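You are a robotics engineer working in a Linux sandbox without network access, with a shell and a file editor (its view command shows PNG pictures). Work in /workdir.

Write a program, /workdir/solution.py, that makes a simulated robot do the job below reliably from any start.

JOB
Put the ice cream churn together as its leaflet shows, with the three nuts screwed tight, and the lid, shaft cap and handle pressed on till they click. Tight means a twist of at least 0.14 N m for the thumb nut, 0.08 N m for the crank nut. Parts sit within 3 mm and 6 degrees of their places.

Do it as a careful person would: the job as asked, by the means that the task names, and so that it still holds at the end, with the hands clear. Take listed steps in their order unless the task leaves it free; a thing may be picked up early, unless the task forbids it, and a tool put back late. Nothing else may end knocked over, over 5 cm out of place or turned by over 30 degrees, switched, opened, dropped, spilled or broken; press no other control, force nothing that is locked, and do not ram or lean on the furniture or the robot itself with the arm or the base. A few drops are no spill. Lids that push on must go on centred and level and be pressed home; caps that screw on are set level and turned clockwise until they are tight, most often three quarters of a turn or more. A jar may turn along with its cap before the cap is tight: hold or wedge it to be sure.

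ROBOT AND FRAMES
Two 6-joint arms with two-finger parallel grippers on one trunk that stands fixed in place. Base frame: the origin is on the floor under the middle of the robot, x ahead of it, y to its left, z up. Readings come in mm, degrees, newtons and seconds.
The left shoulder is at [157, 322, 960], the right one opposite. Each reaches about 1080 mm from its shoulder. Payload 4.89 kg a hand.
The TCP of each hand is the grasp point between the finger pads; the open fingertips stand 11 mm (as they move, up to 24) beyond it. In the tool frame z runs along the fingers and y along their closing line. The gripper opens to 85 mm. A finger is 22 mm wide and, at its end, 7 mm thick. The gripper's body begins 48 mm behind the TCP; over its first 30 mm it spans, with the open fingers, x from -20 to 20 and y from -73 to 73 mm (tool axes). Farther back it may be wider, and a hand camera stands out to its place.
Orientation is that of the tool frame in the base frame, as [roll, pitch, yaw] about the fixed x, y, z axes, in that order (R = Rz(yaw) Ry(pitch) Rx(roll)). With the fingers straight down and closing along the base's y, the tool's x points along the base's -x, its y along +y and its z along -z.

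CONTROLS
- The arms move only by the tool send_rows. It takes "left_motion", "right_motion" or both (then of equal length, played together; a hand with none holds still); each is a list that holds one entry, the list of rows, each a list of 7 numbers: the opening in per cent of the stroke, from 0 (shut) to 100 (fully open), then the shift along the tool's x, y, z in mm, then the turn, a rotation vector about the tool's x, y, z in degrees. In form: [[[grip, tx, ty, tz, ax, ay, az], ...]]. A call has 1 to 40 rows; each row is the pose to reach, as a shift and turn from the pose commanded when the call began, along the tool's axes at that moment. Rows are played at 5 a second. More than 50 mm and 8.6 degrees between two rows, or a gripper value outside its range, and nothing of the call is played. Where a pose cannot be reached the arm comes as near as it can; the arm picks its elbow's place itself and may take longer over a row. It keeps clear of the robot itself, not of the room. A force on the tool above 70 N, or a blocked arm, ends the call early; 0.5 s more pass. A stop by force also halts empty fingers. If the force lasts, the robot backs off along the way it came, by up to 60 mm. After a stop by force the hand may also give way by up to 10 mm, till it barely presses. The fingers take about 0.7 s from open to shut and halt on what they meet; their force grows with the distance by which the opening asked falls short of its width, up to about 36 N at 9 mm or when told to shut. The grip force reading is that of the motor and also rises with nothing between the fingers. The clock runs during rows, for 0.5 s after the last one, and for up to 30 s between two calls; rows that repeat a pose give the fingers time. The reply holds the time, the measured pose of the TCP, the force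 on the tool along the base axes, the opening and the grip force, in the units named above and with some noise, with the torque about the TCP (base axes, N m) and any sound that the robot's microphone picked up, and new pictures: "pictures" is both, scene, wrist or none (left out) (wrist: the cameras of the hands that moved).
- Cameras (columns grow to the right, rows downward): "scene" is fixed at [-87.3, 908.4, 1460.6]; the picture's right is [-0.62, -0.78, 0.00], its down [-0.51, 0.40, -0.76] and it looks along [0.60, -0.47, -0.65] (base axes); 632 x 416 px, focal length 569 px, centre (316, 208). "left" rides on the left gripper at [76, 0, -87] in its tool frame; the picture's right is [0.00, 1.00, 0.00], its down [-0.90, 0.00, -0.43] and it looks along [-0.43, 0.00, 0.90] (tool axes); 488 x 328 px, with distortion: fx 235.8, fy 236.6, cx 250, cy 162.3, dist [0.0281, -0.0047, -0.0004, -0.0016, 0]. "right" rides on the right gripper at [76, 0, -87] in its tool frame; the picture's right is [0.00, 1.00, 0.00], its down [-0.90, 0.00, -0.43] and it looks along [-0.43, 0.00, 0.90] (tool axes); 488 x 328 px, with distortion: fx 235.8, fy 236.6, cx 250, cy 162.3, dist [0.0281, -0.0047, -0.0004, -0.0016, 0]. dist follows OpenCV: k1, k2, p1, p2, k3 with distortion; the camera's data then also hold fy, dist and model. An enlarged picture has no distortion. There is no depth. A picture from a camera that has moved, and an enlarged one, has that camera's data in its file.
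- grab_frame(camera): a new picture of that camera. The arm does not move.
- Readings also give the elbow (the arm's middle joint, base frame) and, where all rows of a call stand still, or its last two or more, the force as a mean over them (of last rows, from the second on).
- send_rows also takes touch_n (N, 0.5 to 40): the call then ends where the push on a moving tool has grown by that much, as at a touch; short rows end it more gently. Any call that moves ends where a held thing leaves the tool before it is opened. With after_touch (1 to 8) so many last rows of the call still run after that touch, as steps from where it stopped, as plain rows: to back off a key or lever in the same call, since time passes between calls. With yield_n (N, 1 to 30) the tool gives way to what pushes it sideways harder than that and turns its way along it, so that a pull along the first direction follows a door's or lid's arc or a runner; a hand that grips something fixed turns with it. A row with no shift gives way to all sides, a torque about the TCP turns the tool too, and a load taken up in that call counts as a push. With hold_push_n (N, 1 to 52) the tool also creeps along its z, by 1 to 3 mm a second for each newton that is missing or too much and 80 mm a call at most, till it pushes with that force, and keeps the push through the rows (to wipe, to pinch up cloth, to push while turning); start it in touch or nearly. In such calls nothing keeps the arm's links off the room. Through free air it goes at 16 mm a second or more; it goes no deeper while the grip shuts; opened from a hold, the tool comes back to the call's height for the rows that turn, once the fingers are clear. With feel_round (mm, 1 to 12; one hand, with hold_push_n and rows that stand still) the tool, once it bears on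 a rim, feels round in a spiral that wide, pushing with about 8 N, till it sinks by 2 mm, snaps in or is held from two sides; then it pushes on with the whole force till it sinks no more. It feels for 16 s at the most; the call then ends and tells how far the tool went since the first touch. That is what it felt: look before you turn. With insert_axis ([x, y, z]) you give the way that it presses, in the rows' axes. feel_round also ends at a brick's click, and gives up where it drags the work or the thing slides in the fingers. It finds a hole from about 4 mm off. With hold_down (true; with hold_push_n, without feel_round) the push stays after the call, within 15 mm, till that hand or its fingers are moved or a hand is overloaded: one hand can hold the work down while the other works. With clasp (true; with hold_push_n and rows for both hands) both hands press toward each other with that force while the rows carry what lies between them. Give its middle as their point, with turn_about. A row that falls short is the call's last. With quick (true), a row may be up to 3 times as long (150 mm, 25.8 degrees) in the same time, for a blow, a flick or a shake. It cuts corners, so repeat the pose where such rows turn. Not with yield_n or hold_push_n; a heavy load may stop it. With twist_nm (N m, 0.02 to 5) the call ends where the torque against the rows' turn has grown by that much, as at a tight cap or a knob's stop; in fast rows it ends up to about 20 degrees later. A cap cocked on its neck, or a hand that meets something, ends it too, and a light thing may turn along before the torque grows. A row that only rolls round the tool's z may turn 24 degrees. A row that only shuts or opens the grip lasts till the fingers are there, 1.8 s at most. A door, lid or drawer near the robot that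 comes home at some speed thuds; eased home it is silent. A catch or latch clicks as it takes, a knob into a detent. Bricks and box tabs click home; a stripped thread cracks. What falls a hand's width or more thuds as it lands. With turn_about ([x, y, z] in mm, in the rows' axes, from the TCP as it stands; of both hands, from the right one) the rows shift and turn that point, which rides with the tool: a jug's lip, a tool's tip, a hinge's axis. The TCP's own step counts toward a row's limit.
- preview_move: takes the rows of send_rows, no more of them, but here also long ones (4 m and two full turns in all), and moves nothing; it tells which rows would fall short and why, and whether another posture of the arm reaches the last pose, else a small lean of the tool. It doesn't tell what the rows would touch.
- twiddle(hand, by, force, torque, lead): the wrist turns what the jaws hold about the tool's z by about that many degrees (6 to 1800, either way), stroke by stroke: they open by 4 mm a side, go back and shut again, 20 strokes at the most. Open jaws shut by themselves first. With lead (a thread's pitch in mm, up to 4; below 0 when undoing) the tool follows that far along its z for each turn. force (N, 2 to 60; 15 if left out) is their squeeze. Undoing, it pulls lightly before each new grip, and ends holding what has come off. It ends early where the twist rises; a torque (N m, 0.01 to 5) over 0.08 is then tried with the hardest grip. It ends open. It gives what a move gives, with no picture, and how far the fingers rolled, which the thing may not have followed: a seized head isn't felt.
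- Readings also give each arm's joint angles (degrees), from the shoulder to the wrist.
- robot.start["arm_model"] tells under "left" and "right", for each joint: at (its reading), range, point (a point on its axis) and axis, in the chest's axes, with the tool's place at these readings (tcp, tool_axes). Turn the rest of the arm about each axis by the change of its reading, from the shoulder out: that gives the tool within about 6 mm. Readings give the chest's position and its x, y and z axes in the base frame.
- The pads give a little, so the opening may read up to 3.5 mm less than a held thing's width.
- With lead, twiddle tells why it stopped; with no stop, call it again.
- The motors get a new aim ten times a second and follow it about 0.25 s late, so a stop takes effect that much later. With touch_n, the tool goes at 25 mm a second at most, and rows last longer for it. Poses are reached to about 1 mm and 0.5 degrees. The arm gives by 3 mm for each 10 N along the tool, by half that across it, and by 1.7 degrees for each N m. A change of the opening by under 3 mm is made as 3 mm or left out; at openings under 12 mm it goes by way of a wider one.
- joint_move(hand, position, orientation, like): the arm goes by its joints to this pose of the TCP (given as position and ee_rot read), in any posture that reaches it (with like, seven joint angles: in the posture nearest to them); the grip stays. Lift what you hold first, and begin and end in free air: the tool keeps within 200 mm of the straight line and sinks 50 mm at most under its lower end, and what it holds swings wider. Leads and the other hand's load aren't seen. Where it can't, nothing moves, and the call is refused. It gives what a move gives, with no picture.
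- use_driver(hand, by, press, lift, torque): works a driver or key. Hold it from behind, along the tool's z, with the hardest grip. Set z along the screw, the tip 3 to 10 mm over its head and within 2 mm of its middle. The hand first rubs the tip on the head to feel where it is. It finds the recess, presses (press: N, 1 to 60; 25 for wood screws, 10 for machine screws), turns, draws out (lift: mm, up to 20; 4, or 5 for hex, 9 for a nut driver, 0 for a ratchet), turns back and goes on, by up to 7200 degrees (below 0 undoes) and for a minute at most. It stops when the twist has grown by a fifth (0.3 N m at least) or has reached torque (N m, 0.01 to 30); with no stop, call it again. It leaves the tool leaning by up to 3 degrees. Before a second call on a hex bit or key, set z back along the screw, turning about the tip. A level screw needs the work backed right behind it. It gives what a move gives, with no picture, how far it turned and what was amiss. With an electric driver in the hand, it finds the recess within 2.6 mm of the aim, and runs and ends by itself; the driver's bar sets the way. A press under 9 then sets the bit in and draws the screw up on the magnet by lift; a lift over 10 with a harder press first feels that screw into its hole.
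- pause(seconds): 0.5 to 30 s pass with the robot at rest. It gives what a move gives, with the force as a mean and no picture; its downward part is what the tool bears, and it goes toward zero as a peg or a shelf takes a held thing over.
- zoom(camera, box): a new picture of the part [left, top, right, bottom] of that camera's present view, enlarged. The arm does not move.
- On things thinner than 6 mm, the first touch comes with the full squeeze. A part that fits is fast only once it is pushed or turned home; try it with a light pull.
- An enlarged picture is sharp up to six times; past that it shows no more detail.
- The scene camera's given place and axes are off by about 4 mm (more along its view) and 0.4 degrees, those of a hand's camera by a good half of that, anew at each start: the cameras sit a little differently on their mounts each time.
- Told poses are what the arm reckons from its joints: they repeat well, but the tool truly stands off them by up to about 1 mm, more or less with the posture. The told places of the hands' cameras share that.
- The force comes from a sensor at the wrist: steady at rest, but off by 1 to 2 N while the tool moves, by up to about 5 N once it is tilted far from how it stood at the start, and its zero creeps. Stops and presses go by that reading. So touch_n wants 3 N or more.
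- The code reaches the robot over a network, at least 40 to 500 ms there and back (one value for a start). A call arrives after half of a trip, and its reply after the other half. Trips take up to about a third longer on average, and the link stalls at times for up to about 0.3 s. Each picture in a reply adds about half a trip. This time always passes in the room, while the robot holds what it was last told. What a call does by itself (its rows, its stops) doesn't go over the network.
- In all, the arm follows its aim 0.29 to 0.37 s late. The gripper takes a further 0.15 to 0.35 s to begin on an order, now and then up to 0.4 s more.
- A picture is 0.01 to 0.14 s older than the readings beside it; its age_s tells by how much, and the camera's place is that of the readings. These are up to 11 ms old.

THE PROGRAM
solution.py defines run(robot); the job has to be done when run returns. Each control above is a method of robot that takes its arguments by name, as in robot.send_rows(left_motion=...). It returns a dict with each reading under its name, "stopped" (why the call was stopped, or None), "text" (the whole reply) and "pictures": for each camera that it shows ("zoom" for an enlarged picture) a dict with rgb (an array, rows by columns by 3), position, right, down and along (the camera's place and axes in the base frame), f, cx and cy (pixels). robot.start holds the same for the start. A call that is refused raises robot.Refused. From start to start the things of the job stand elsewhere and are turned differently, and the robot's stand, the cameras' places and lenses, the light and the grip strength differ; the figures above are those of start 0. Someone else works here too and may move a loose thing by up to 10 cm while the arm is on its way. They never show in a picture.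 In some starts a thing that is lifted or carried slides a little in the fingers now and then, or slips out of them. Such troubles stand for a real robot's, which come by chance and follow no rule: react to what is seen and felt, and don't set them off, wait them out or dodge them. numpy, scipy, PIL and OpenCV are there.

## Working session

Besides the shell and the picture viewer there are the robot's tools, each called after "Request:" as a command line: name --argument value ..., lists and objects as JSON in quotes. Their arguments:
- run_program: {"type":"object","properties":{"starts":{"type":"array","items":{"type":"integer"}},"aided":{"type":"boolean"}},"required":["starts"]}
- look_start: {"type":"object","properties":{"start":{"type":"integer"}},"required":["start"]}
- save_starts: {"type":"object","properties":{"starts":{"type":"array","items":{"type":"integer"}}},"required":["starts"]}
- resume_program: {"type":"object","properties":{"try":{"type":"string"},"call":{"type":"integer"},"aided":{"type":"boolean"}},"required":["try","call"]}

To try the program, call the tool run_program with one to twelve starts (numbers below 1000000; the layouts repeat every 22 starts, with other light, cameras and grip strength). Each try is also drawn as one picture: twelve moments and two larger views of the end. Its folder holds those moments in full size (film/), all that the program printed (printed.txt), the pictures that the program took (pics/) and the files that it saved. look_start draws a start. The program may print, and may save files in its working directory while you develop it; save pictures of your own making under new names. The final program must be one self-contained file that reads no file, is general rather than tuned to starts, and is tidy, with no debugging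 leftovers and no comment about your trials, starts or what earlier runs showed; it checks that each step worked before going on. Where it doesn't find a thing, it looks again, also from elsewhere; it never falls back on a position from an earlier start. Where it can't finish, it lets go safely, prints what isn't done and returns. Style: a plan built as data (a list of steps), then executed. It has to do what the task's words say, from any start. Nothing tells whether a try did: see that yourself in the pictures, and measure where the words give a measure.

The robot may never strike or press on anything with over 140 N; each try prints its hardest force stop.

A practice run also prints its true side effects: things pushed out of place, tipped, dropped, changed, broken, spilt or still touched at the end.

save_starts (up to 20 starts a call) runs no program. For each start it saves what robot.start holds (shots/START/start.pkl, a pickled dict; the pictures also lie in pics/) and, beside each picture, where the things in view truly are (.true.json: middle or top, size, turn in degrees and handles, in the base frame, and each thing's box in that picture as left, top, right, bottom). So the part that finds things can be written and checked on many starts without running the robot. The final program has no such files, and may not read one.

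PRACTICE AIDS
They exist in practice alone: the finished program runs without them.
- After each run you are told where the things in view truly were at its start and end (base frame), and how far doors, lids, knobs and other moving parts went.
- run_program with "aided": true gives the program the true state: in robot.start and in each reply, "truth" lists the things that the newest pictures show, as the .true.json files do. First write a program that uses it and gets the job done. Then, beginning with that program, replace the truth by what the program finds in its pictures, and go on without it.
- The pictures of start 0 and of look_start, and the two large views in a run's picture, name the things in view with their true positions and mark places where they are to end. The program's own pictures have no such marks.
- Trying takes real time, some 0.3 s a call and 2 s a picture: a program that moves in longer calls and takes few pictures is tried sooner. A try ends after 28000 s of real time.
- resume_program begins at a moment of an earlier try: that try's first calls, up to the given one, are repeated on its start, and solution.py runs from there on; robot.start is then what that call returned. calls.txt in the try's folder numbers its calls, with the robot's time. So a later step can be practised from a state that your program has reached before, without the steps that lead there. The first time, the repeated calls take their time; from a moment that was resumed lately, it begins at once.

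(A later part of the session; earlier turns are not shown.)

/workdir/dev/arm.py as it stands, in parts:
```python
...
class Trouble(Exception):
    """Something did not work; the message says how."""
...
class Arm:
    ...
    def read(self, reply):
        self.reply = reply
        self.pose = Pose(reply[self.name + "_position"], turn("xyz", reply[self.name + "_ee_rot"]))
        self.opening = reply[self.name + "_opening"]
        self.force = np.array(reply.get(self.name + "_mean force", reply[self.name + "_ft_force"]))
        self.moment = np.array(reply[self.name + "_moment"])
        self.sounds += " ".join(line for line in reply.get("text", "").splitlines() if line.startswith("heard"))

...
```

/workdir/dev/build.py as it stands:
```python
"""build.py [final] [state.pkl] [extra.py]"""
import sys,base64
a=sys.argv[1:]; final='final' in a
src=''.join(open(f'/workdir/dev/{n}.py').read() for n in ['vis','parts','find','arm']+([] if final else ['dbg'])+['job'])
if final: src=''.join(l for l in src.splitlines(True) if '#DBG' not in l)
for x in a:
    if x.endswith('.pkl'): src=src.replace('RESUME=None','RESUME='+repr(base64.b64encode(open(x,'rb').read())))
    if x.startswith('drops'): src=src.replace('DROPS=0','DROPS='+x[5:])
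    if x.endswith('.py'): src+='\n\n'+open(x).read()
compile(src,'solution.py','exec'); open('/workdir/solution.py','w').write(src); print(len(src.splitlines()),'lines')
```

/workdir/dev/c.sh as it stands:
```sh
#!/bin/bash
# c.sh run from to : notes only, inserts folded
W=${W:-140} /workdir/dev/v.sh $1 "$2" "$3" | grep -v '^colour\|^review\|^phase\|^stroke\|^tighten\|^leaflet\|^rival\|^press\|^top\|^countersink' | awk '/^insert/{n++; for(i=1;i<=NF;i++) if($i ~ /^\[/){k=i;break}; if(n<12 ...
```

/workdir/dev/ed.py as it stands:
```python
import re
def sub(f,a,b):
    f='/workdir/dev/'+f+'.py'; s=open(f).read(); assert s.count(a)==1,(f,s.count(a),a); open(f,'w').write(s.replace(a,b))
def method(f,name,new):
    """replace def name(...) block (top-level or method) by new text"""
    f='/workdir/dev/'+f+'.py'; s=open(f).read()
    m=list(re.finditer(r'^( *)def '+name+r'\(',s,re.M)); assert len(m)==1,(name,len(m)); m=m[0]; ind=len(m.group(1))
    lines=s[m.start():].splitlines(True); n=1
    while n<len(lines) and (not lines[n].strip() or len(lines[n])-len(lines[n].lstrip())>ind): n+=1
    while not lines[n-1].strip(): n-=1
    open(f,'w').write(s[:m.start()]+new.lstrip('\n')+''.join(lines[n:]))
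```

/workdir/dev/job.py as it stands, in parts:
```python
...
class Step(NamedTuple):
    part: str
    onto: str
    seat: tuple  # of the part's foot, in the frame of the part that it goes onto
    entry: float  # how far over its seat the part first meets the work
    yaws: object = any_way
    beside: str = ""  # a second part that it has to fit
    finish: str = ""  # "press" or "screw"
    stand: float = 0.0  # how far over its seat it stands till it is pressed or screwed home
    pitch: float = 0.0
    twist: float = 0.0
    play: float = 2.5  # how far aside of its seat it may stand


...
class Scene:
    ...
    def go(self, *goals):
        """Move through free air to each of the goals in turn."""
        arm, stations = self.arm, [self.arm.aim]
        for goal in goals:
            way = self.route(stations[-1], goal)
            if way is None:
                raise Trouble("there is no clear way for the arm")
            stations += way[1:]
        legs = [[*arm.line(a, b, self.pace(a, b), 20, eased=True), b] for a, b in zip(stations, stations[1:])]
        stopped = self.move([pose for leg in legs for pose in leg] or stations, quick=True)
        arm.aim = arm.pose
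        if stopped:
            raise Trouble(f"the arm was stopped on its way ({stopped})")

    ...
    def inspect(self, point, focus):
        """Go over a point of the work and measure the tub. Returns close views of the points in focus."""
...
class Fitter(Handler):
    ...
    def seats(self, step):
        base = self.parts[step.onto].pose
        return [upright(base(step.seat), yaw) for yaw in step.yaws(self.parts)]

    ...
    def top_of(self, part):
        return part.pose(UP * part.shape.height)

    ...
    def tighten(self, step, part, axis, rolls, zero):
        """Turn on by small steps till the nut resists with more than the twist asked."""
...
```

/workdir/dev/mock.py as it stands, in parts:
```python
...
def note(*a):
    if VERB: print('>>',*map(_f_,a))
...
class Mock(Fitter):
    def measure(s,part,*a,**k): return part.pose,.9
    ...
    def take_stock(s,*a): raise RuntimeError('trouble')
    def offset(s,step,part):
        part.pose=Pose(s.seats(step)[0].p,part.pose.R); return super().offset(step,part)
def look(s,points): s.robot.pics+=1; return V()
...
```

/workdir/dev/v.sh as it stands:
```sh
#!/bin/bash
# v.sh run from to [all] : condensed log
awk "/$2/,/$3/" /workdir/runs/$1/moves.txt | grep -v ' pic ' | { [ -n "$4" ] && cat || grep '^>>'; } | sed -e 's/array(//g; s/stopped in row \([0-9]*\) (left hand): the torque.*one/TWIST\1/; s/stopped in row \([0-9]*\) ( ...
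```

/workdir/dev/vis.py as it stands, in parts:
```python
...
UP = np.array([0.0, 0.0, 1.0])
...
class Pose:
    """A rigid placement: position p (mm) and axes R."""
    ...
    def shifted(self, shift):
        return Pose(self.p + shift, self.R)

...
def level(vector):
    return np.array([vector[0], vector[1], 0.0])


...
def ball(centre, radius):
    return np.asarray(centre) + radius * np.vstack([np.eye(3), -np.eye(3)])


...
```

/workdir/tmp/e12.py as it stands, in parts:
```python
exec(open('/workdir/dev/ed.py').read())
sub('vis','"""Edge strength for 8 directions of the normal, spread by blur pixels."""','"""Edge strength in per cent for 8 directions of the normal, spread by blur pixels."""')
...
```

```bash
cd /workdir; W=130 dev/c.sh 035_start138 'mount the crank call' 'mount the crank nut' | grep -v '^measure tub\|^hold\|^bring' | cut -c1-130 | head -60; echo; W=170 dev/c.sh 035_start134 'mount the large' 'mount the shaft' | grep -v '^measure tub' | cut -c1-170 | head -40
```

```text
===== mount the crank call 403 real 1599 cpu 180
measure small gear 0.59 [601.17 469.98 887.99] 39.77 0.12 
measure crank 0.80 [426.71 346.9 739.82] 93.64 0.00 
take crank 24.80 [ 0.08 0.24 -0.11] 0 
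0/4:12.64 0/10:-0.46 
measure crank 0.86 [600.82 469.47 915.44] 68.44 5.20 
offset crank 0.86 [-0.53 -0.47 0.95] 5.20
TROUBLE the crank is not on its seat
measure crank 0.87 [600.62 469.47 915.26] 68.37 5.28 
offset crank 0.87 [-0.55 -0.44 0.91] 5.28
measure small gear 0.61 [601.22 469.99 888.54] 38.09 0.12 
measure crank 0.85 [600.61 469.51 915.31] 68.33 5.78 
take crank 24.80 [-0.65 0.17 0.04] 0 
0/4:-0.75 
measure crank 0.88 [600.67 469.67 914.82] 67.35 5.00 
offset crank 0.88 [-0.47 -0.32 0.43] 5.00
TROUBLE the crank is not on its seat
measure crank 0.87 [600.83 469.85 913.84] 67.33 4.82 
offset crank 0.87 [-0.3 -0.2 -0.27] 4.82
measure crank 0.86 [600.51 469.52 915.38] 67.24 5.80 
offset crank 0.86 [-0.64 -0.49 0.72] 5.80
TROUBLE the crank is not on its seat
measure crank 0.87 [600.65 469.42 915.45] 67.34 5.23 
offset crank 0.87 [-0.73 -0.53 0.89] 5.23
measure small gear 0.59 [601.2 470.17 888.04] 36.30 0.13 
measure crank 0.88 [600.42 469.49 915.53] 67.23 5.73 
take crank 25.20 [ 0.71 -0.26 0.18] 0 
0/4:14.72 0/10:14.42 
1/4:14.42 1/10:14.42 2/4:14.31 2/10:14.31 3/4:14.21 3/10:14.21 4/4:14.31 4/10:14.31 5/4:14.20 5/10:14.20 6/4:14.30 
7/4:14.27 7/10:14.27 8/4:14.17 8/10:14.17 9/4:14.67 9/10:14.67 10/4:14.46 10/10:14.47 11/4:14.66 11/10:14.66 12/4:14.36 
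13/4:14.15 13/10:14.15 14/4:0.35 
measure crank 0.89 [600.71 469.6 915.27] 62.86 4.14 
offset crank 0.89 [-0.56 -0.53 0.97] 4.14
===== mount the crank nut call 564 real 2126 cpu 245

===== mount the large gear call 308 real 1209 cpu 118
measure dasher 0.42 [639.04 -74.31 755.84] 34.00 0.31 
measure large gear 0.85 [613.6 98.8 740.07] 16.52 0.00 
take large gear 48.80 [0.03 0.06 0.4 ] 0 
hold (0.77, [ 0.98, -0.13, -0.08]), [-0.03, -0.04, 0.14])) (0.75, [ 1.22, -0.12, -0.37]), [-0.04, 0.18, 0.14]))
bring 0.92 [ 0.12 0.21 -0.01] -0.30 
hold (0.78, [ 0.17, 0.02, -0.26]), [-0. , 0.08, -0.03])) (0.78, [ 0.24, 0.02, -0.34]), [-0. , 0.17, -0.03]))
0/4:16.07 0/10:15.57 
hold (0.58, [-0.05, -0.02, -0.28]), [-0.01, 0.63, 0.06])) (0.78, [ 0.72, -0. , -0.68]), [0. , 4.52, 0.05]))
1/4:16.67 1/10:16.47 2/4:16.37 2/10:16.07 3/4:17.37 3/10:16.57 4/4:14.57 4/10:14.57 5/4:14.87 5/10:14.87 6/4:15.37 
hold (0.43, [-0.03, 0.01, 0.02]), [0.06, 0.16, 0.06])) (0.79, [ 0.82, 0.01, -1.05]), [-0.15, 8.93, 0.04]))
7/4:16.47 7/10:15.97 8/4:16.97 8/10:16.27 9/4:17.47 9/10:17.07 10/4:17.27 10/10:17.28 11/4:17.28 11/10:17.28 12/4:17.47 
hold (0.45, [-0.04, -0. , 0.18]), [0.06, 0.53, 0.1 ])) (0.72, [ 0.28, -0.02, -0.44]), [0.13, 4.18, 0.05]))
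13/4:15.05 13/10:15.06 14/4:15.63 14/10:15.33 15/4:17.63 15/10:17.63 16/4:17.33 16/10:17.13 17/4:17.33 17/10:17.33 
TROUBLE the large gear does not go onto its seat
hold (0.82, [-0.24, 0. , -0.07]), [-0.02, 0.97, -0.08])) (0.83, [-0.24, 0. , -0.05]), [-0.02, 1.04, -0.08]))
measure dasher 0.75 [638.18 -75.34 755.95] 55.71 0.22 
measure large gear 0.80 [444.78 -68.32 739.99] -20.02 0.00 
take large gear 48.80 [ 0.31 -0.07 0.24] 0 
hold (0.78, [ 1.29, -0.1 , 0.12]), [-0.03, 0.11, 0.08])) (0.77, [ 1.57, -0.11, -0.22]), [-0.01, 0.43, 0.09]))
bring 0.88 [ 0.11 -0.02 -0.02] 0.12 
hold (0.78, [ 0.24, 0.02, -0.4 ]), [-0.05, -0.06, -0.04])) (0.78, [ 0.32, 0.03, -0.51]), [-0.05, -0.01, -0.04]))
0/4:15.74 0/10:-0.16 
measure large gear 0.86 [638.84 -75.47 888.5 ] -34.44 0.08 
offset large gear 0.86 [ 0.1 -0.04 0.79] 0.08
===== mount the shaft cap call 423 real 1597 cpu 162
```

View /workdir/runs/035_start138/film.png

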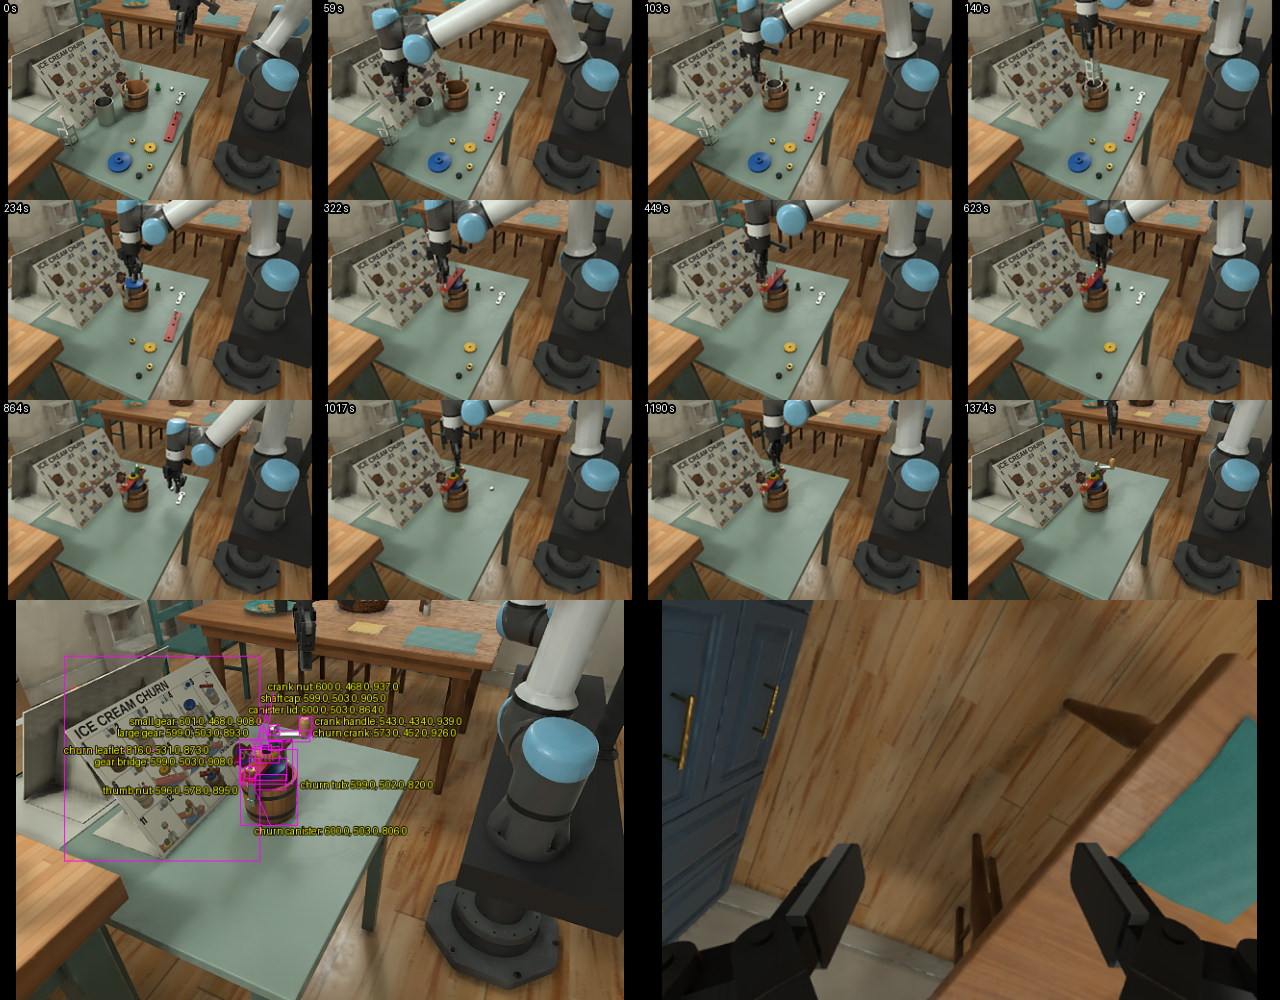

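```bash
cd /workdir; for r in runs/029* runs/030* runs/035*; do a=$(grep '^>> offset crank [0-9]' $r/moves.txt | head -1 | awk '{print $NF}'); b=$(grep '^>> measure crank [0-9]' $r/moves.txt | tail -1 | sed 's/.*\] \(.*\) moved.*/\1/' | awk '{print $2}'); c=$(grep '^>> offset handle' $r/moves.txt | tail -1 | sed 's/>> offset handle//; s/  */ /g'); [ -n "$b" ] && echo "${r##*start}: $a -> $b |$c"; done; grep -n "tilt < 5" dev/job.py; grep -h -o '"tilt": [0-9.]*' runs/035_start138/*.json 2>/dev/null | head; ls runs/035_start138 | grep -v 'fit_\|state_\|keep_'
```

```text
112: 2.50 -> 2.97 | 0.57 [ 1.84 -0.12 0.23] 0.93
114: 4.24 -> 2.55 | 0.53 [ 1.75 0.01 -1.24] 0.28
115: 2.50 -> 1.33 | 0.47 [ 0.01 0.33 -0.51] 0.61
116: 4.14 -> 1.96 | 0.75 [ 0.82 0.58 -0.19] 1.15
117: 1.05 -> 1.64 | 0.64 [ 1.66 -1.04 -0.12] 0.61
118: 3.69 -> 2.87 | 0.57 [0.78 1.24 0.49] 0.58
119: 2.36 -> 3.67 | 0.45 [0.38 0. 0.88] 0.09
120: 2.84 -> 1.88 | 0.62 [ 0.6 -0.35 1.09] 0.33
127: 1.91 -> 1.60 | 0.70 [0.94 1.77 0.37] 0.86
128: 2.10 -> 1.75 | 0.59 [0.02 1.51 0.49] 0.54
130: 2.66 -> 2.04 | 0.64 [ 1.76 -0.46 -0.78] 0.61
131: 1.91 -> 1.58 | 0.66 [ 0.77 -0.25 -0.42] 0.83
123: 3.33 -> 3.23 | 0.63 [ 1.08 -0.79 0.58] 0.82
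132: 4.07 -> 1.58 | 0.50 [ 0.06 0.58 -0.09] 0.39
133: 3.67 -> 2.56 | 0.45 [ 1.13 1.41 -0.22] 0.31
134: 3.81 -> 3.13 | 0.59 [ 0.76 -0.59 0.77] 0.67
135: 2.50 -> 1.32 | 0.56 [ 0.11 0.78 -0.64] 0.30
136: 4.44 -> 4.01 | 0.68 [ 0.66 -0.99 -0.23] 0.80
137: 3.77 -> 1.92 | 0.54 [ 1.07 -0.18 -0.27] 0.62
138: 5.20 -> 2.06 | 0.65 [-0.04 0.79 0.15] 0.89
139: 1.93 -> 1.71 | 0.64 [ 1.31 -0.4 0.32] 0.52
1113:                if offset and offset[0] < step.play and -3.5 < offset[1] < 2.0 and part.pose.tilt < 5:
1139:            part.mounted = bool(offset) and offset[0] < step.play and offset[1] < step.stand + 2 and part.pose.tilt < 5
calls.txt
film
film.png
moves.txt
pics
printed.txt
solution.py
```

```bash
cd /workdir; cat > tmp/t8.py <<'EOF'
import re,glob,collections,numpy as np,sys
D=collections.defaultdict(list)
for f in sorted(glob.glob(f'runs/{sys.argv[1]}*/moves.txt')):
    for l in open(f):
        m=re.match(r'>> offset ([a-z ]+) ([\d.]+) \[(.*)\] ([\d.]+)',l)
        if m: v=np.array(m[3].split(),float); D[m[1].replace('first ','').replace('second ','')].append((float(m[2]),np.hypot(*v[:2]),v[2],float(m[4])))
for k,v in D.items():
    v=np.array(v); g=v[v[:,0]>.3]; print(f'{k:11s} n{len(v)} q',np.sort(v[:,0])[:4],'side',np.sort(g[:,1])[-3:].round(1),'z',np.sort(g[:,2])[[0,1,-2,-1]],'tilt',np.sort(g[:,3])[-2:])
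D=collections.defaultdict(list)
for f in sorted(glob.glob(f'runs/{sys.argv[1]}*/moves.txt')):
    left=None
    for l in open(f):
        if l.startswith('>> ====='): name=l.split('the ')[-1].split(' call')[0]
        if l.startswith('>> stroke'): left=float(l.split()[2])
        if l.startswith('>> tighten') and left is not None: D[name].append(left); left=None
for k,v in D.items(): print(k,'left',np.sort(v)[[0,1,len(v)//2,-2,-1]])
EOF
python3 tmp/t8.py '0[23][5690]'; sed -n 1075,1142p dev/job.py
```

```text
canister    n39 q [0.71 0.76 0.76 0.8 ] side [1.2 1.2 1.2] z [-0.03 -0.02  0.65  0.7 ] tilt [0.25 0.4 ]
dasher      n42 q [0.68 0.68 0.69 0.7 ] side [2.6 2.6 2.6] z [-1.48 -1.45  0.4   0.41] tilt [0.32 0.37]
lid         n37 q [0.71 0.73 0.76 0.76] side [1. 1. 1.] z [-0.38 -0.03  1.37  1.46] tilt [0.38 0.42]
bridge      n39 q [0.22 0.67 0.76 0.78] side [1.4 1.5 1.6] z [-0.5  -0.23  0.81  1.21] tilt [0.36 0.58]
thumb nut   n75 q [0.12 0.61 0.64 0.64] side [1.3 1.3 1.4] z [-0.66 -0.48  1.48  1.57] tilt [0.35 0.4 ]
large gear  n35 q [0.63 0.68 0.72 0.72] side [1.1 1.1 1.2] z [-0.62 -0.23  1.38  1.56] tilt [0.76 0.86]
shaft cap   n35 q [0.59 0.66 0.7  0.71] side [1.5 1.5 1.6] z [-0.82 -0.5   0.99  1.01] tilt [0.42 0.48]
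small gear  n34 q [0.52 0.64 0.65 0.67] side [1.  1.1 1.2] z [-0.95 -0.46  0.9   1.8 ] tilt [0.36 0.63]
crank       n39 q [0.74 0.74 0.76 0.77] side [1.  1.1 1.1] z [-0.55 -0.54  1.6   1.61] tilt [5.28 5.8 ]
crank nut   n33 q [0.53 0.53 0.57 0.57] side [0.5 0.6 1.1] z [-0.8  -0.73  1.11  1.56] tilt [0.35 0.4 ]
handle      n34 q [0.39 0.45 0.45 0.47] side [1.8 2.  2. ] z [-1.47 -1.24  0.89  1.09] tilt [1.37 2.13]
first thumb nut left [-0.36 -0.35 -0.23  0.03  0.55]
second thumb nut left [-0.34 -0.33 -0.21  0.07  0.3 ]
crank nut left [-0.35 -0.02  0.03  0.04  0.53]
    def offset(self, step, part):
        """Look at a part that should be mounted. Returns how far aside and how high over its seat it is, or None."""
        views = self.inspect(self.top_of(part) + UP * 30, ball(part.middle, part.shape.size + 16))
        seat, fits = self.seats(step)[0].p, []
        for rise in sorted({0.0, step.stand, step.entry / 2, step.entry}):
            part.pose = Pose(seat + UP * rise, part.pose.R)
            leaning = 2.0 if part.kind in ("dasher", "crank") else 0.5
            fits.append(self.measure(part, views, 2, 32, (1, 1, 2, leaning, leaning, 4)))
            if fits[-1][1] > 0.7:
                break
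        part.pose, quality = max(fits, key=lambda pair: pair[1])
        note("offset", part.name, quality, part.pose.p - seat, part.pose.tilt)  #DBG
        if quality < 0.4:
            part.mounted, part.astray = False, True
            return None
        return np.linalg.norm(level(part.pose.p - seat)), part.pose.p[2] - seat[2]

    def withdraw(self):
        """Get the hand, with what it holds, clear of the work."""
        if self.held:
            self.lift_clear()
        else:
            self.back_off(45)

    def mount(self, step):
        """Carry out one step and check it; after a mishap, take stock and try again."""
        part, self.arm.sounds = self.parts[step.part], ""
        for attempt in range(ATTEMPTS):
            try:
                if attempt:
                    self.take_stock(step, part)
                if not part.mounted:
                    self.fetch(step, part, step.onto == "tub" and not attempt)
                    self.insert(step, self.bring(step))
                if step.finish:
                    getattr(self, step.finish)(step, part)
                self.withdraw()
                offset = self.offset(step, part)
                if offset and offset[0] < step.play and -3.5 < offset[1] < 2.0 and part.pose.tilt < 5:
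                    return
                raise Trouble(f"the {part.name} is not on its seat")
            except Lost:
                raise
            except Trouble as trouble:
                print(trouble)
                note("TROUBLE", trouble)  #DBG
        raise Trouble(f"the {part.name} could not be mounted")

    def loosen(self):
        """Open fingers that are shut on something which they do not carry."""
        if not self.held and self.arm.width == 0 and self.arm.opening > 3:
            self.arm.grip(min(STROKE, self.arm.opening + 8))

    def take_stock(self, step, part):
        """After a mishap: empty the hand, and see whether a part that was let go at its seat is there."""
        self.loosen()
        if self.held or self.free(self.arm.aim) < MARGIN:
            self.withdraw()
        if self.held:
            return self.put_aside()
        seat = self.seats(step)[0]
        if part.pose and (part.mounted or np.linalg.norm(level(part.pose.p - seat.p)) < 5):
            part.pose, part.mounted, part.astray = upright(seat.p, part.pose.yaw), True, False
            offset = self.offset(step, part)
            part.mounted = bool(offset) and offset[0] < step.play and offset[1] < step.stand + 2 and part.pose.tilt < 5
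        return None

    def turn_crank(self, aim, within):
```

```bash
cd /workdir; cat > tmp/e13.py <<'EOF'
exec(open('/workdir/dev/ed.py').read())
method('job','offset','''
    def on_seat(self, step, part, rise):
        """Look whether a part stands on its seat, at most rise over it. None if it is not seen there at all."""
        views = self.inspect(self.top_of(part) + UP * 30, ball(part.middle, part.shape.size + 16))
        seat, fits = Pose(self.seats(step)[0].p, part.pose.R), []
        leaning = 2.0 if part.kind in ("dasher", "crank") else 0.5
        for height in sorted({0.0, step.stand, step.entry / 2, step.entry}):
            part.pose = seat.shifted(UP * height)
            fits.append(self.measure(part, views, 2, 32, (1, 1, 2, leaning, leaning, 4)))
            if fits[-1][1] > 0.7:
                break
        pose, quality = max(fits, key=lambda pair: pair[1])
        note("offset", part.name, quality, pose.p - seat.p, pose.tilt)  #DBG
        if quality < 0.4:
            part.pose = seat
            return None
        part.pose, offset = pose, pose.p - seat.p
        return np.linalg.norm(level(offset)) < step.play and -3.5 < offset[2] < rise and pose.tilt < 8
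''')
sub('job','''                offset = self.offset(step, part)
                if offset and offset[0] < step.play and -3.5 < offset[1] < 2.0 and part.pose.tilt < 5:
                    return
''','''                if self.on_seat(step, part, 2.5) or step.finish:  # a click or a tight thread says more than a picture
                    return
''')
sub('job','''            offset = self.offset(step, part)
            part.mounted = bool(offset) and offset[0] < step.play and offset[1] < step.stand + 2 and part.pose.tilt < 5
        return None
''','''            seen = self.on_seat(step, part, step.stand + 2.5)
            part.mounted, part.astray = bool(seen), seen is None
        return None
''')
sub('job','play: float = 2.5  #','play: float = 3.0  #')
sub('job','''            if stopped:
                return self.tighten(''','''            if stopped and left > 2.5:
                raise Trouble(f"the {part.name} sticks high on its thread")
            if stopped:
                return self.tighten(''')
sub('mock','''    def offset(s,step,part):
        part.pose=Pose(s.seats(step)[0].p,part.pose.R); return super().offset(step,part)''','''    def on_seat(s,step,part,rise):
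        part.pose=Pose(s.seats(step)[0].p,part.pose.R); return super().on_seat(step,part,rise)''')
EOF
python3 tmp/e13.py; python3 dev/lint.py; grep -h '^>> stroke' runs/0[23][5690]*/moves.txt | grep -v 'None$' | awk '{print $3}' | sort -n | tail -4; python3 dev/mock.py 8 | cut -c1-100
```

```text
unused local any_way {'parts'}
unused def press
unused local press {'step'}
unused def screw
2365 lines; over 120: 0 over 130: 0 max 120
0.07
0.30
0.53
0.55
8 OK t745 calls343 pics148 carry8570 high1674 rise2239 cpu69 ['sw330', 'sw130', 'up2:shaft cap:12s',
```

```bash
cd /workdir; python3 dev/build.py; mkdir -p tmp/v9 && cp dev/{vis,parts,find,arm,job}.py tmp/v9/
```

```text
2482 lines
```

Request:
run_program --starts '[140,141,142,143,144,146,147,148,151]' --aided false

```text
start 140: the program ran to its end; ended at 1238 s after 548 calls; force stops 0; side effects: none; picture: runs/036_start140/film.png
truly, at the start (base frame, mm): churn tub middle [607.0, 535.0, 820.0], turned -3.0 degrees; churn canister middle [401.0, 653.0, 794.0], turned 97.0 degrees; churn dasher middle [437.0, 763.0, 814.0], turned -43.0 degrees; gear bridge middle [390.0, 395.0, 770.0], turned -85.0 degrees; large gear middle [505.0, 659.0, 745.0], turned -21.0 degrees; small gear middle [619.0, 167.0, 760.0], turned -160.0 degrees; churn crank middle [447.0, 146.0, 753.0], turned -27.0 degrees; canister lid middle [538.0, 758.0, 751.0], turned 96.0 degrees; thumb nut middle [437.0, 558.0, 747.0], turned -16.0 degrees; thumb nut middle [584.0, 311.0, 747.0], turned -29.0 degrees; shaft cap middle [702.0, 690.0, 747.0], turned -7.0 degrees; crank nut middle [363.0, 180.0, 748.0], turned -35.0 degrees; crank handle middle [495.0, 260.0, 752.0], turned 115.0 degrees
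truly, at the end (base frame, mm): churn tub middle [607.0, 530.0, 820.0], turned -8.0 degrees; churn canister middle [607.0, 530.0, 806.0], turned 59.0 degrees; churn dasher middle [602.0, 535.0, 831.0], turned -127.0 degrees; gear bridge middle [608.0, 530.0, 908.0], turned 171.0 degrees; large gear middle [608.0, 531.0, 893.0], turned -80.0 degrees; small gear middle [573.0, 535.0, 908.0], turned -16.0 degrees; churn crank middle [562.0, 566.0, 927.0], turned 109.0 degrees; canister lid middle [607.0, 530.0, 865.0], turned 61.0 degrees; thumb nut middle [682.0, 519.0, 895.0], turned -41.0 degrees; thumb nut middle [532.0, 541.0, 895.0], turned -16.0 degrees; shaft cap middle [608.0, 531.0, 906.0], turned -72.0 degrees; crank nut middle [573.0, 535.0, 937.0], turned 6.0 degrees; crank handle middle [551.0, 598.0, 939.0], turned -40.0 degrees; churn leaflet middle [816.0, 419.0, 873.0], turned -90.0 degrees
The churn is put together.

start 141: the program ran to its end; ended at 1383 s after 684 calls; force stops 0; side effects: none; picture: runs/036_start141/film.png
truly, at the start (base frame, mm): churn tub middle [762.0, 37.0, 820.0], turned -158.0 degrees; churn canister middle [955.0, 170.0, 794.0], turned -59.0 degrees; churn dasher middle [1097.0, 153.0, 814.0], turned 157.0 degrees; gear bridge middle [658.0, 232.0, 770.0], turned -139.0 degrees; large gear middle [803.0, 222.0, 745.0], turned 28.0 degrees; small gear middle [611.0, -235.0, 760.0], turned 31.0 degrees; churn crank middle [554.0, -114.0, 753.0], turned 76.0 degrees; canister lid middle [891.0, 337.0, 751.0], turned -162.0 degrees; thumb nut middle [726.0, 199.0, 747.0], turned 75.0 degrees; thumb nut middle [641.0, 119.0, 747.0], turned -24.0 degrees; shaft cap middle [1020.0, 229.0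, 747.0], turned 123.0 degrees; crank nut middle [564.0, 103.0, 748.0], turned 50.0 degrees; crank handle middle [526.0, 0.0, 752.0], turned 119.0 degrees; churn leaflet middle [890.0, -127.0, 873.0], turned -135.0 degrees
truly, at the end (base frame, mm): churn tub middle [762.0, 39.0, 820.0], turned -158.0 degrees; churn canister middle [762.0, 39.0, 806.0], turned -76.0 degrees; gear bridge middle [762.0, 40.0, 908.0], turned -158.0 degrees; large gear middle [762.0, 40.0, 893.0], turned -35.0 degrees; small gear middle [729.0, 27.0, 908.0], turned -162.0 degrees; churn crank middle [704.0, 47.0, 926.0], turned 142.0 degrees; canister lid middle [762.0, 39.0, 864.0], turned 180.0 degrees; thumb nut middle [833.0, 68.0, 895.0], turned 46.0 degrees; thumb nut middle [692.0, 11.0, 895.0], turned -33.0 degrees; shaft cap middle [762.0, 40.0, 905.0], turned 37.0 degrees; crank nut middle [730.0, 27.0, 937.0], turned 32.0 degrees; crank handle middle [676.0, 68.0, 939.0], turned 45.0 degrees; churn leaflet middle [890.0, -127.0, 873.0], turned -135.0 degrees
The churn is put together.

start 142: the program ran to its end; ended at 1585 s after 787 calls; force stops 0; side effects: none; picture: runs/036_start142/film.png
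truly, at the start (base frame, mm): churn tub middle [662.0, 57.0, 820.0], turned -136.0 degrees; churn canister middle [829.0, 124.0, 794.0], turned -140.0 degrees; churn dasher middle [917.0, 216.0, 814.0], turned 170.0 degrees; gear bridge middle [586.0, 239.0, 770.0], turned -142.0 degrees; large gear middle [732.0, 233.0, 745.0], turned -179.0 degrees; small gear middle [717.0, -33.0, 760.0], turned -88.0 degrees; churn crank middle [470.0, -96.0, 753.0], turned -63.0 degrees; canister lid middle [789.0, 318.0, 751.0], turned -62.0 degrees; thumb nut middle [739.0, 464.0, 747.0], turned -7.0 degrees; thumb nut middle [539.0, 90.0, 747.0], turned -120.0 degrees; shaft cap middle [674.0, 321.0, 747.0], turned -60.0 degrees; crank nut middle [456.0, 55.0, 748.0], turned -51.0 degrees; crank handle middle [438.0, -9.0, 753.0], turned -20.0 degrees; churn leaflet middle [836.0, -118.0, 873.0], turned -135.0 degrees
truly, at the end (base frame, mm): churn tub middle [660.0, 55.0, 820.0], turned -138.0 degrees; churn canister middle [660.0, 54.0, 806.0], turned -153.0 degrees; churn dasher middle [666.0, 56.0, 830.0], turned 99.0 degrees; gear bridge middle [660.0, 54.0, 908.0], turned -139.0 degrees; large gear middle [660.0, 55.0, 893.0], turned 147.0 degrees; small gear middle [633.0, 31.0, 908.0], turned 37.0 degrees; churn crank middle [603.0, 41.0, 926.0], turned 161.0 degrees; canister lid middle [660.0, 54.0, 864.0], turned -90.0 degrees; thumb nut middle [604.0, 4.0, 895.0], turned -45.0 degrees; thumb nut middle [717.0, 105.0, 895.0], turned -137.0 degrees; shaft cap middle [660.0, 55.0, 905.0], turned -124.0 degrees; crank nut middle [633.0, 31.0, 937.0], turned -53.0 degrees; crank handle middle [570.0, 52.0, 939.0], turned -60.0 degrees; churn leaflet middle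 [836.0, -118.0, 873.0], turned -135.0 degrees
the canister slipped out of the fingers
the lid slipped out of the fingers
the large gear does not go onto its seat
the handle slipped out of the fingers
The churn is put together.

start 143: the program ran to its end; ended at 1320 s after 597 calls; force stops 0; side effects: none; picture: runs/036_start143/film.png
truly, at the start (base frame, mm): churn tub middle [706.0, 63.0, 820.0], turned -130.0 degrees; churn canister middle [887.0, 149.0, 794.0], turned -34.0 degrees; churn dasher middle [997.0, 252.0, 814.0], turned -31.0 degrees; gear bridge middle [620.0, 175.0, 770.0], turned -119.0 degrees; large gear middle [779.0, 202.0, 745.0], turned 5.0 degrees; small gear middle [462.0, 75.0, 760.0], turned 59.0 degrees; churn crank middle [565.0, -198.0, 753.0], turned -101.0 degrees; canister lid middle [833.0, 392.0, 751.0], turned 1.0 degrees; thumb nut middle [914.0, 236.0, 747.0], turned 131.0 degrees; thumb nut middle [832.0, -13.0, 747.0], turned 108.0 degrees; shaft cap middle [959.0, 200.0, 747.0], turned -118.0 degrees; crank nut middle [713.0, -112.0, 748.0], turned -115.0 degrees; crank handle middle [527.0, -28.0, 752.0], turned 101.0 degrees; churn leaflet middle [913.0, -114.0, 873.0], turned -135.0 degrees
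truly, at the end (base frame, mm): churn tub middle [706.0, 63.0, 820.0], turned -130.0 degrees; churn canister middle [705.0, 63.0, 806.0], turned -49.0 degrees; churn dasher middle [698.0, 66.0, 830.0], turned -112.0 degrees; gear bridge middle [704.0, 63.0, 908.0], turned -130.0 degrees; large gear middle [704.0, 63.0, 893.0], turned -64.0 degrees; small gear middle [682.0, 36.0, 908.0], turned -135.0 degrees; churn crank middle [650.0, 41.0, 926.0], turned 170.0 degrees; canister lid middle [705.0, 63.0, 864.0], turned -28.0 degrees; thumb nut middle [657.0, 5.0, 895.0], turned 87.0 degrees; thumb nut middle [755.0, 121.0, 895.0], turned 108.0 degrees; shaft cap middle [704.0, 63.0, 905.0], turned -152.0 degrees; crank nut middle [682.0, 36.0, 937.0], turned -110.0 degrees; crank handle middle [616.0, 47.0, 939.0], turned -122.0 degrees; churn leaflet middle [913.0, -114.0, 873.0], turned -135.0 degrees
The churn is put together.

start 144: the program ran to its end; ended at 1524 s after 641 calls; force stops 0; side effects: none; picture: runs/036_start144/film.png
truly, at the start (base frame, mm): churn tub middle [724.0, 82.0, 820.0], turned -138.0 degrees; churn canister middle [884.0, 138.0, 794.0], turned -133.0 degrees; churn dasher middle [916.0, 292.0, 814.0], turned 80.0 degrees; gear bridge middle [598.0, 237.0, 770.0], turned -138.0 degrees; large gear middle [951.0, 206.0, 745.0], turned 137.0 degrees; small gear middle [482.0, 52.0, 760.0], turned 19.0 degrees; churn crank middle [569.0, -20.0, 753.0], turned -98.0 degrees; canister lid middle [760.0, 344.0, 751.0], turned 129.0 degrees; thumb nut middle [822.0, 210.0, 747.0], turned -69.0 degrees; thumb nut middle [551.0, 120.0, 747.0], turned 58.0 degrees; shaft cap middle [1045.0, 202.0, 747.0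], turned 133.0 degrees; crank nut middle [451.0, -43.0, 748.0], turned 39.0 degrees; crank handle middle [656.0, 208.0, 752.0], turned 143.0 degrees; churn leaflet middle [878.0, -79.0, 873.0], turned -135.0 degrees
truly, at the end (base frame, mm): churn tub middle [723.0, 77.0, 820.0], turned -142.0 degrees; churn canister middle [723.0, 76.0, 806.0], turned -139.0 degrees; churn dasher middle [722.0, 70.0, 830.0], turned -5.0 degrees; gear bridge middle [722.0, 76.0, 908.0], turned -143.0 degrees; large gear middle [723.0, 77.0, 893.0], turned 43.0 degrees; small gear middle [694.0, 55.0, 908.0], turned -148.0 degrees; churn crank middle [665.0, 68.0, 926.0], turned 157.0 degrees; canister lid middle [723.0, 76.0, 864.0], turned 110.0 degrees; thumb nut middle [663.0, 30.0, 895.0], turned -90.0 degrees; thumb nut middle [783.0, 123.0, 895.0], turned 29.0 degrees; shaft cap middle [723.0, 77.0, 905.0], turned 55.0 degrees; crank nut middle [694.0, 55.0, 937.0], turned 53.0 degrees; crank handle middle [633.0, 81.0, 939.0], turned -53.0 degrees; churn leaflet middle [878.0, -79.0, 873.0], turned -135.0 degrees
The churn is put together.

start 146: the program ran to its end; ended at 1209 s after 574 calls; force stops 0; side effects: none; picture: runs/036_start146/film.png
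truly, at the start (base frame, mm): churn tub middle [586.0, 435.0, 820.0], turned 88.0 degrees; churn canister middle [669.0, 247.0, 794.0], turned 179.0 degrees; churn dasher middle [651.0, 661.0, 814.0], turned 79.0 degrees; gear bridge middle [422.0, 370.0, 770.0], turned 132.0 degrees; large gear middle [493.0, 575.0, 745.0], turned -149.0 degrees; small gear middle [622.0, 106.0, 760.0], turned -132.0 degrees; churn crank middle [454.0, 216.0, 753.0], turned 159.0 degrees; canister lid middle [487.0, 730.0, 751.0], turned 80.0 degrees; thumb nut middle [622.0, 574.0, 747.0], turned 163.0 degrees; thumb nut middle [387.0, 698.0, 747.0], turned -180.0 degrees; shaft cap middle [485.0, 480.0, 747.0], turned 46.0 degrees; crank nut middle [576.0, 180.0, 748.0], turned -168.0 degrees; crank handle middle [410.0, 73.0, 752.0], turned 122.0 degrees
truly, at the end (base frame, mm): churn tub middle [585.0, 436.0, 820.0], turned 87.0 degrees; churn canister middle [586.0, 435.0, 806.0], turned -153.0 degrees; churn dasher middle [587.0, 427.0, 830.0], turned 7.0 degrees; gear bridge middle [585.0, 435.0, 908.0], turned 87.0 degrees; large gear middle [586.0, 434.0, 893.0], turned 115.0 degrees; small gear middle [587.0, 470.0, 908.0], turned 81.0 degrees; churn crank middle [616.0, 485.0, 927.0], turned 26.0 degrees; canister lid middle [586.0, 435.0, 864.0], turned 46.0 degrees; thumb nut middle [589.0, 511.0, 895.0], turned -180.0 degrees; thumb nut middle [581.0, 360.0, 895.0], turned 119.0 degrees; shaft cap middle [586.0, 434.0, 905.0], turned -4.0 degrees; crank nut middle [587.0, 470.0, 937.0], turned -137.0 degrees; crank handle middle [647.0, 500.0, 939.0], turned -63.0 degrees; churn leaflet middle [827.0, 415.0, 873.0], turned -90.0 degrees
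The churn is put together.

start 147: the program ran to its end; ended at 1279 s after 627 calls; force stops 0; side effects: none; picture: runs/036_start147/film.png
truly, at the start (base frame, mm): churn tub middle [807.0, 16.0, 820.0], turned 149.0 degrees; churn canister middle [925.0, 106.0, 794.0], turned -142.0 degrees; churn dasher middle [1017.0, 185.0, 814.0], turned -118.0 degrees; gear bridge middle [826.0, 247.0, 770.0], turned -142.0 degrees; large gear middle [900.0, 417.0, 745.0], turned 164.0 degrees; small gear middle [555.0, -86.0, 760.0], turned -155.0 degrees; churn crank middle [654.0, -177.0, 753.0], turned -96.0 degrees; canister lid middle [975.0, 307.0, 751.0], turned -139.0 degrees; thumb nut middle [630.0, 114.0, 747.0], turned 151.0 degrees; thumb nut middle [690.0, 144.0, 747.0], turned -114.0 degrees; shaft cap middle [884.0, 193.0, 747.0], turned 104.0 degrees; crank nut middle [699.0, 94.0, 748.0], turned 40.0 degrees; crank handle middle [634.0, -81.0, 752.0], turned -92.0 degrees
truly, at the end (base frame, mm): churn tub middle [732.0, -6.0, 820.0], turned 145.0 degrees; churn canister middle [731.0, -7.0, 806.0], turned -136.0 degrees; churn dasher middle [731.0, 1.0, 830.0], turned -175.0 degrees; gear bridge middle [730.0, -6.0, 908.0], turned 145.0 degrees; large gear middle [731.0, -6.0, 893.0], turned 53.0 degrees; small gear middle [701.0, 14.0, 908.0], turned -40.0 degrees; churn crank middle [704.0, 46.0, 926.0], turned 85.0 degrees; canister lid middle [731.0, -7.0, 864.0], turned -154.0 degrees; thumb nut middle [794.0, -50.0, 895.0], turned 131.0 degrees; thumb nut middle [669.0, 37.0, 895.0], turned -139.0 degrees; shaft cap middle [731.0, -6.0, 905.0], turned 48.0 degrees; crank nut middle [702.0, 14.0, 937.0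], turned 43.0 degrees; crank handle middle [707.0, 80.0, 939.0], turned 167.0 degrees; churn leaflet middle [984.0, -114.0, 873.0], turned -135.0 degrees
the lid slipped out of the fingers
The churn is put together.

start 148: the program ran to its end; ended at 1310 s after 645 calls; force stops 0; side effects: none; picture: runs/036_start148/film.png
truly, at the start (base frame, mm): churn tub middle [638.0, 485.0, 820.0], turned -91.0 degrees; churn canister middle [557.0, 631.0, 794.0], turned 162.0 degrees; churn dasher middle [472.0, 744.0, 814.0], turned 99.0 degrees; gear bridge middle [426.0, 470.0, 770.0], turned -85.0 degrees; large gear middle [697.0, 770.0, 745.0], turned -78.0 degrees; small gear middle [507.0, 161.0, 760.0], turned -32.0 degrees; churn crank middle [636.0, 339.0, 753.0], turned -2.0 degrees; canister lid middle [597.0, 740.0, 751.0], turned -87.0 degrees; thumb nut middle [474.0, 618.0, 747.0], turned -37.0 degrees; thumb nut middle [367.0, 432.0, 747.0], turned 93.0 degrees; shaft cap middle [386.0, 734.0, 747.0], turned -129.0 degrees; crank nut middle [407.0, 246.0, 748.0], turned -43.0 degrees; crank handle middle [514.0, 348.0, 752.0], turned -156.0 degrees; churn leaflet middle [819.0, 464.0, 873.0], turned -90.0 degrees
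truly, at the end (base frame, mm): churn tub middle [640.0, 483.0, 820.0], turned -92.0 degrees; churn canister middle [641.0, 482.0, 806.0], turned 146.0 degrees; churn dasher middle [643.0, 476.0, 830.0], turned 25.0 degrees; gear bridge middle [640.0, 482.0, 908.0], turned -93.0 degrees; large gear middle [640.0, 483.0, 893.0], turned -107.0 degrees; small gear middle [639.0, 447.0, 908.0], turned 83.0 degrees; churn crank middle [610.0, 432.0, 926.0], turned -153.0 degrees; canister lid middle [641.0, 482.0, 864.0], turned -120.0 degrees; thumb nut middle [638.0, 407.0, 895.0], turned -57.0 degrees; thumb nut middle [643.0, 559.0, 895.0], turned 92.0 degrees; shaft cap middle [640.0, 483.0, 905.0], turned 154.0 degrees; crank nut middle [639.0, 447.0, 937.0], turned -16.0 degrees; crank handle middle [579.0, 416.0, 939.0], turned -88.0 degrees; churn leaflet middle [819.0, 464.0, 873.0], turned -90.0 degrees
The churn is put together.

start 151: the program ran to its end; ended at 1526 s after 636 calls; force stops 0; side effects: none; picture: runs/036_start151/film.png
truly, at the start (base frame, mm): churn tub middle [621.0, -88.0, 820.0], turned 148.0 degrees; churn canister middle [796.0, 31.0, 794.0], turned -168.0 degrees; churn dasher middle [762.0, 332.0, 814.0], turned -50.0 degrees; gear bridge middle [548.0, 106.0, 770.0], turned -137.0 degrees; large gear middle [945.0, 158.0, 745.0], turned -111.0 degrees; small gear middle [630.0, 223.0, 760.0], turned 4.0 degrees; churn crank middle [549.0, -269.0, 753.0], turned 46.0 degrees; canister lid middle [748.0, 220.0, 751.0], turned -130.0 degrees; thumb nut middle [846.0, 190.0, 747.0], turned -157.0 degrees; thumb nut middle [889.0, 211.0, 747.0], turned 26.0 degrees; shaft cap middle [567.0, 52.0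, 747.0], turned 57.0 degrees; crank nut middle [359.0, -120.0, 748.0], turned 64.0 degrees; crank handle middle [472.0, 115.0, 752.0], turned 134.0 degrees; churn leaflet middle [821.0, -194.0, 873.0], turned -135.0 degrees
truly, at the end (base frame, mm): churn tub middle [621.0, -88.0, 820.0], turned 147.0 degrees; churn canister middle [622.0, -88.0, 806.0], turned 169.0 degrees; churn dasher middle [619.0, -81.0, 831.0], turned -156.0 degrees; gear bridge middle [621.0, -87.0, 908.0], turned 146.0 degrees; large gear middle [622.0, -87.0, 893.0], turned 131.0 degrees; small gear middle [592.0, -68.0, 908.0], turned 143.0 degrees; churn crank middle [593.0, -35.0, 926.0], turned 88.0 degrees; canister lid middle [622.0, -88.0, 864.0], turned -166.0 degrees; thumb nut middle [685.0, -129.0, 895.0], turned 167.0 degrees; thumb nut middle [558.0, -46.0, 895.0], turned 0.0 degrees; shaft cap middle [622.0, -87.0, 905.0], turned -54.0 degrees; crank nut middle [592.0, -68.0, 937.0], turned 78.0 degrees; crank handle middle [595.0, -1.0, 939.0], turned -91.0 degrees; churn leaflet middle [821.0, -194.0, 873.0], turned -135.0 degrees
the bridge slipped out of the fingers
The churn is put together.
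```

```bash
cd /workdir; python3 dev/lint.py | tail -1; diff -q dev/job.py tmp/v9/job.py; for s in 140 141 142 143 144 146 147 148 151; do f=runs/036_start$s/moves.txt; echo "$s snaps $(grep -c '^#.*heard:.*snap' $f) cracks $(grep -c 'crack' $f) twists $(awk '/^>> =====/{if(t)printf "%s ",t; t=""} /^>> tighten/{t=$NF}' $f)"; done; echo; grep '^>> offset\|^>> top' runs/036_start140/moves.txt | grep -A1 'top' | cut -c1-80; grep '^>> offset dasher\|^>> measure dasher' runs/036_start141/moves.txt | cut -c1-90; echo; W=150 dev/c.sh 036_start142 'mount the large' 'mount the shaft' | grep -v '^measure tub\|^bring' | cut -c1-150 | head -24
```

```text
2365 lines; over 120: 0 over 130: 0 max 120
140 snaps 3 cracks 0 twists 0.19 0.22 0.19 
141 snaps 3 cracks 0 twists 0.24 0.24 0.13 
142 snaps 3 cracks 0 twists 0.22 0.20 0.14 
143 snaps 3 cracks 0 twists 0.19 0.30 0.13 
144 snaps 3 cracks 0 twists 0.22 0.20 0.14 
146 snaps 3 cracks 0 twists 0.19 0.20 0.14 
147 snaps 3 cracks 0 twists 0.24 0.19 0.14 
148 snaps 3 cracks 0 twists 0.20 0.20 0.14 
151 snaps 3 cracks 0 twists 0.22 0.21 0.13 

>> top -0.23
>> offset lid 0.83 [-0.17 -0.1  -0.28] 0.06
--
>> top 0.07
>> offset shaft cap 0.90 [0.01 0.05 1.32] 0.15
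--
>> top 0.07
>> offset handle 0.70 [ 0.67 -1.46  0.24] 0.61
>> measure dasher 0.83 [1094.22  147.77  739.99] 67.34 0.00 moved [ 1.51 -6.26 -0.07] -5.5
>> measure dasher 0.77 [417.47 -47.78 739.64] 49.64 0.00 moved [ 1.25  0.94 -0.12] -0.36 
>> measure dasher 0.75 [763.58  40.05 755.18] 75.35 0.09 moved [ 0.59  1.09 -0.72] 0.07 
>> offset dasher 0.75 [ 0.59  1.09 -0.72] 0.09
>> measure dasher 0.78 [763.56  40.15 755.96] 75.24 0.07 moved [ 0.05 -0.04  0.47] -0.30 
>> measure dasher 0.65 [763.33  40.63 756.51] 72.61 0.31 moved [-1.52 -1.13  0.01] -2.88 

===== mount the large gear call 337 real 1216 cpu 154
measure dasher 0.42 [661.36 55.92 756.43] 85.21 0.30 
measure large gear 0.75 [731.54 233.59 740.16] 0.72 0.00 
take large gear 48.80 [ 0.39 0.74 -0.27] 0 
hold (0.76, [-0.76, -0. , -0.25]), [-0.01, 0.18, 0.04])) (0.76, [-0.9 , -0.01, -0.08]), [-0. , 0.06, 0.04]))
hold (0.74, [-0.1, -0. , 0.1]), [ 0.04, -0.05, 0. ])) (0.74, [-0.14, -0. , 0.15]), [ 0.05, -0.09, 0. ]))
0/4:14.67 0/10:14.67 
hold (0.74, [ 0.09, -0.01, -0.18]), [0. , 0.08, 0.02])) (0.74, [ 0.14, -0.01, -0.25]), [0. , 0.13, 0.02]))
1/4:14.96 1/10:14.96 2/4:14.76 2/10:14.76 3/4:15.26 3/10:14.76 4/4:14.36 4/10:14.36 5/4:14.66 5/10:14.56 6/4:14.56 
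hold (0.77, [ 0.1 , -0.01, -0.22]), [-0. , 2.27, 0.01])) (0.75, [ 0.43, -0.01, -0.49]), [0.01, 3.17, 0.01]))
7/4:15.41 7/10:15.11 8/4:15.31 8/10:15.11 9/4:16.11 9/10:15.11 10/4:14.51 10/10:14.32 11/4:14.62 11/10:14.23 12/4:16.12 
hold (0.43, [ 0.05, -0. , -0.34]), [0.03, 0.07, 0.02])) (0.76, [ 0.89, -0.01, -1.16]), [0.03, 5.96, 0.01]))
13/4:16.59 13/10:15.12 14/4:12.80 14/10:12.80 15/4:12.70 15/10:12.70 16/4:12.60 16/10:12.50 17/4:12.60 17/10:12.39 
TROUBLE the large gear does not go onto its seat
hold (0.28, [ 0.22, -0.01, -0.13]), [ 0.01, -0.08, -0.06])) (0.75, [ 0.23, 0.01, -4.41]), [ 0.02, 1.41, -0.11]))
measure dasher 0.76 [660.79 54.97 755.8 ] 57.20 0.24 
measure large gear 0.82 [623.71 230.58 739.6 ] 0.16 0.00 
take large gear 48.80 [0.07 0.58 0.04] 0 
hold (0.74, [-0.57, -0.02, -0.55]), [0.05, 0.14, 0.03])) (0.74, [-0.64, -0.02, -0.47]), [0.05, 0.08, 0.03]))
hold (0.73, [ 0.04, 0.01, -0.05]), [-0.02, -0.11, -0.03])) (0.73, [ 0.04, 0.01, -0.06]), [-0.02, -0.13, -0.03]))
0/4:0.70 
measure large gear 0.82 [660.14 54.23 888.53] 27.43 0.16 
offset large gear 0.82 [-0.82 -0.29 0.94] 0.16
===== mount the shaft cap call 449 real 1535 cpu 189
```

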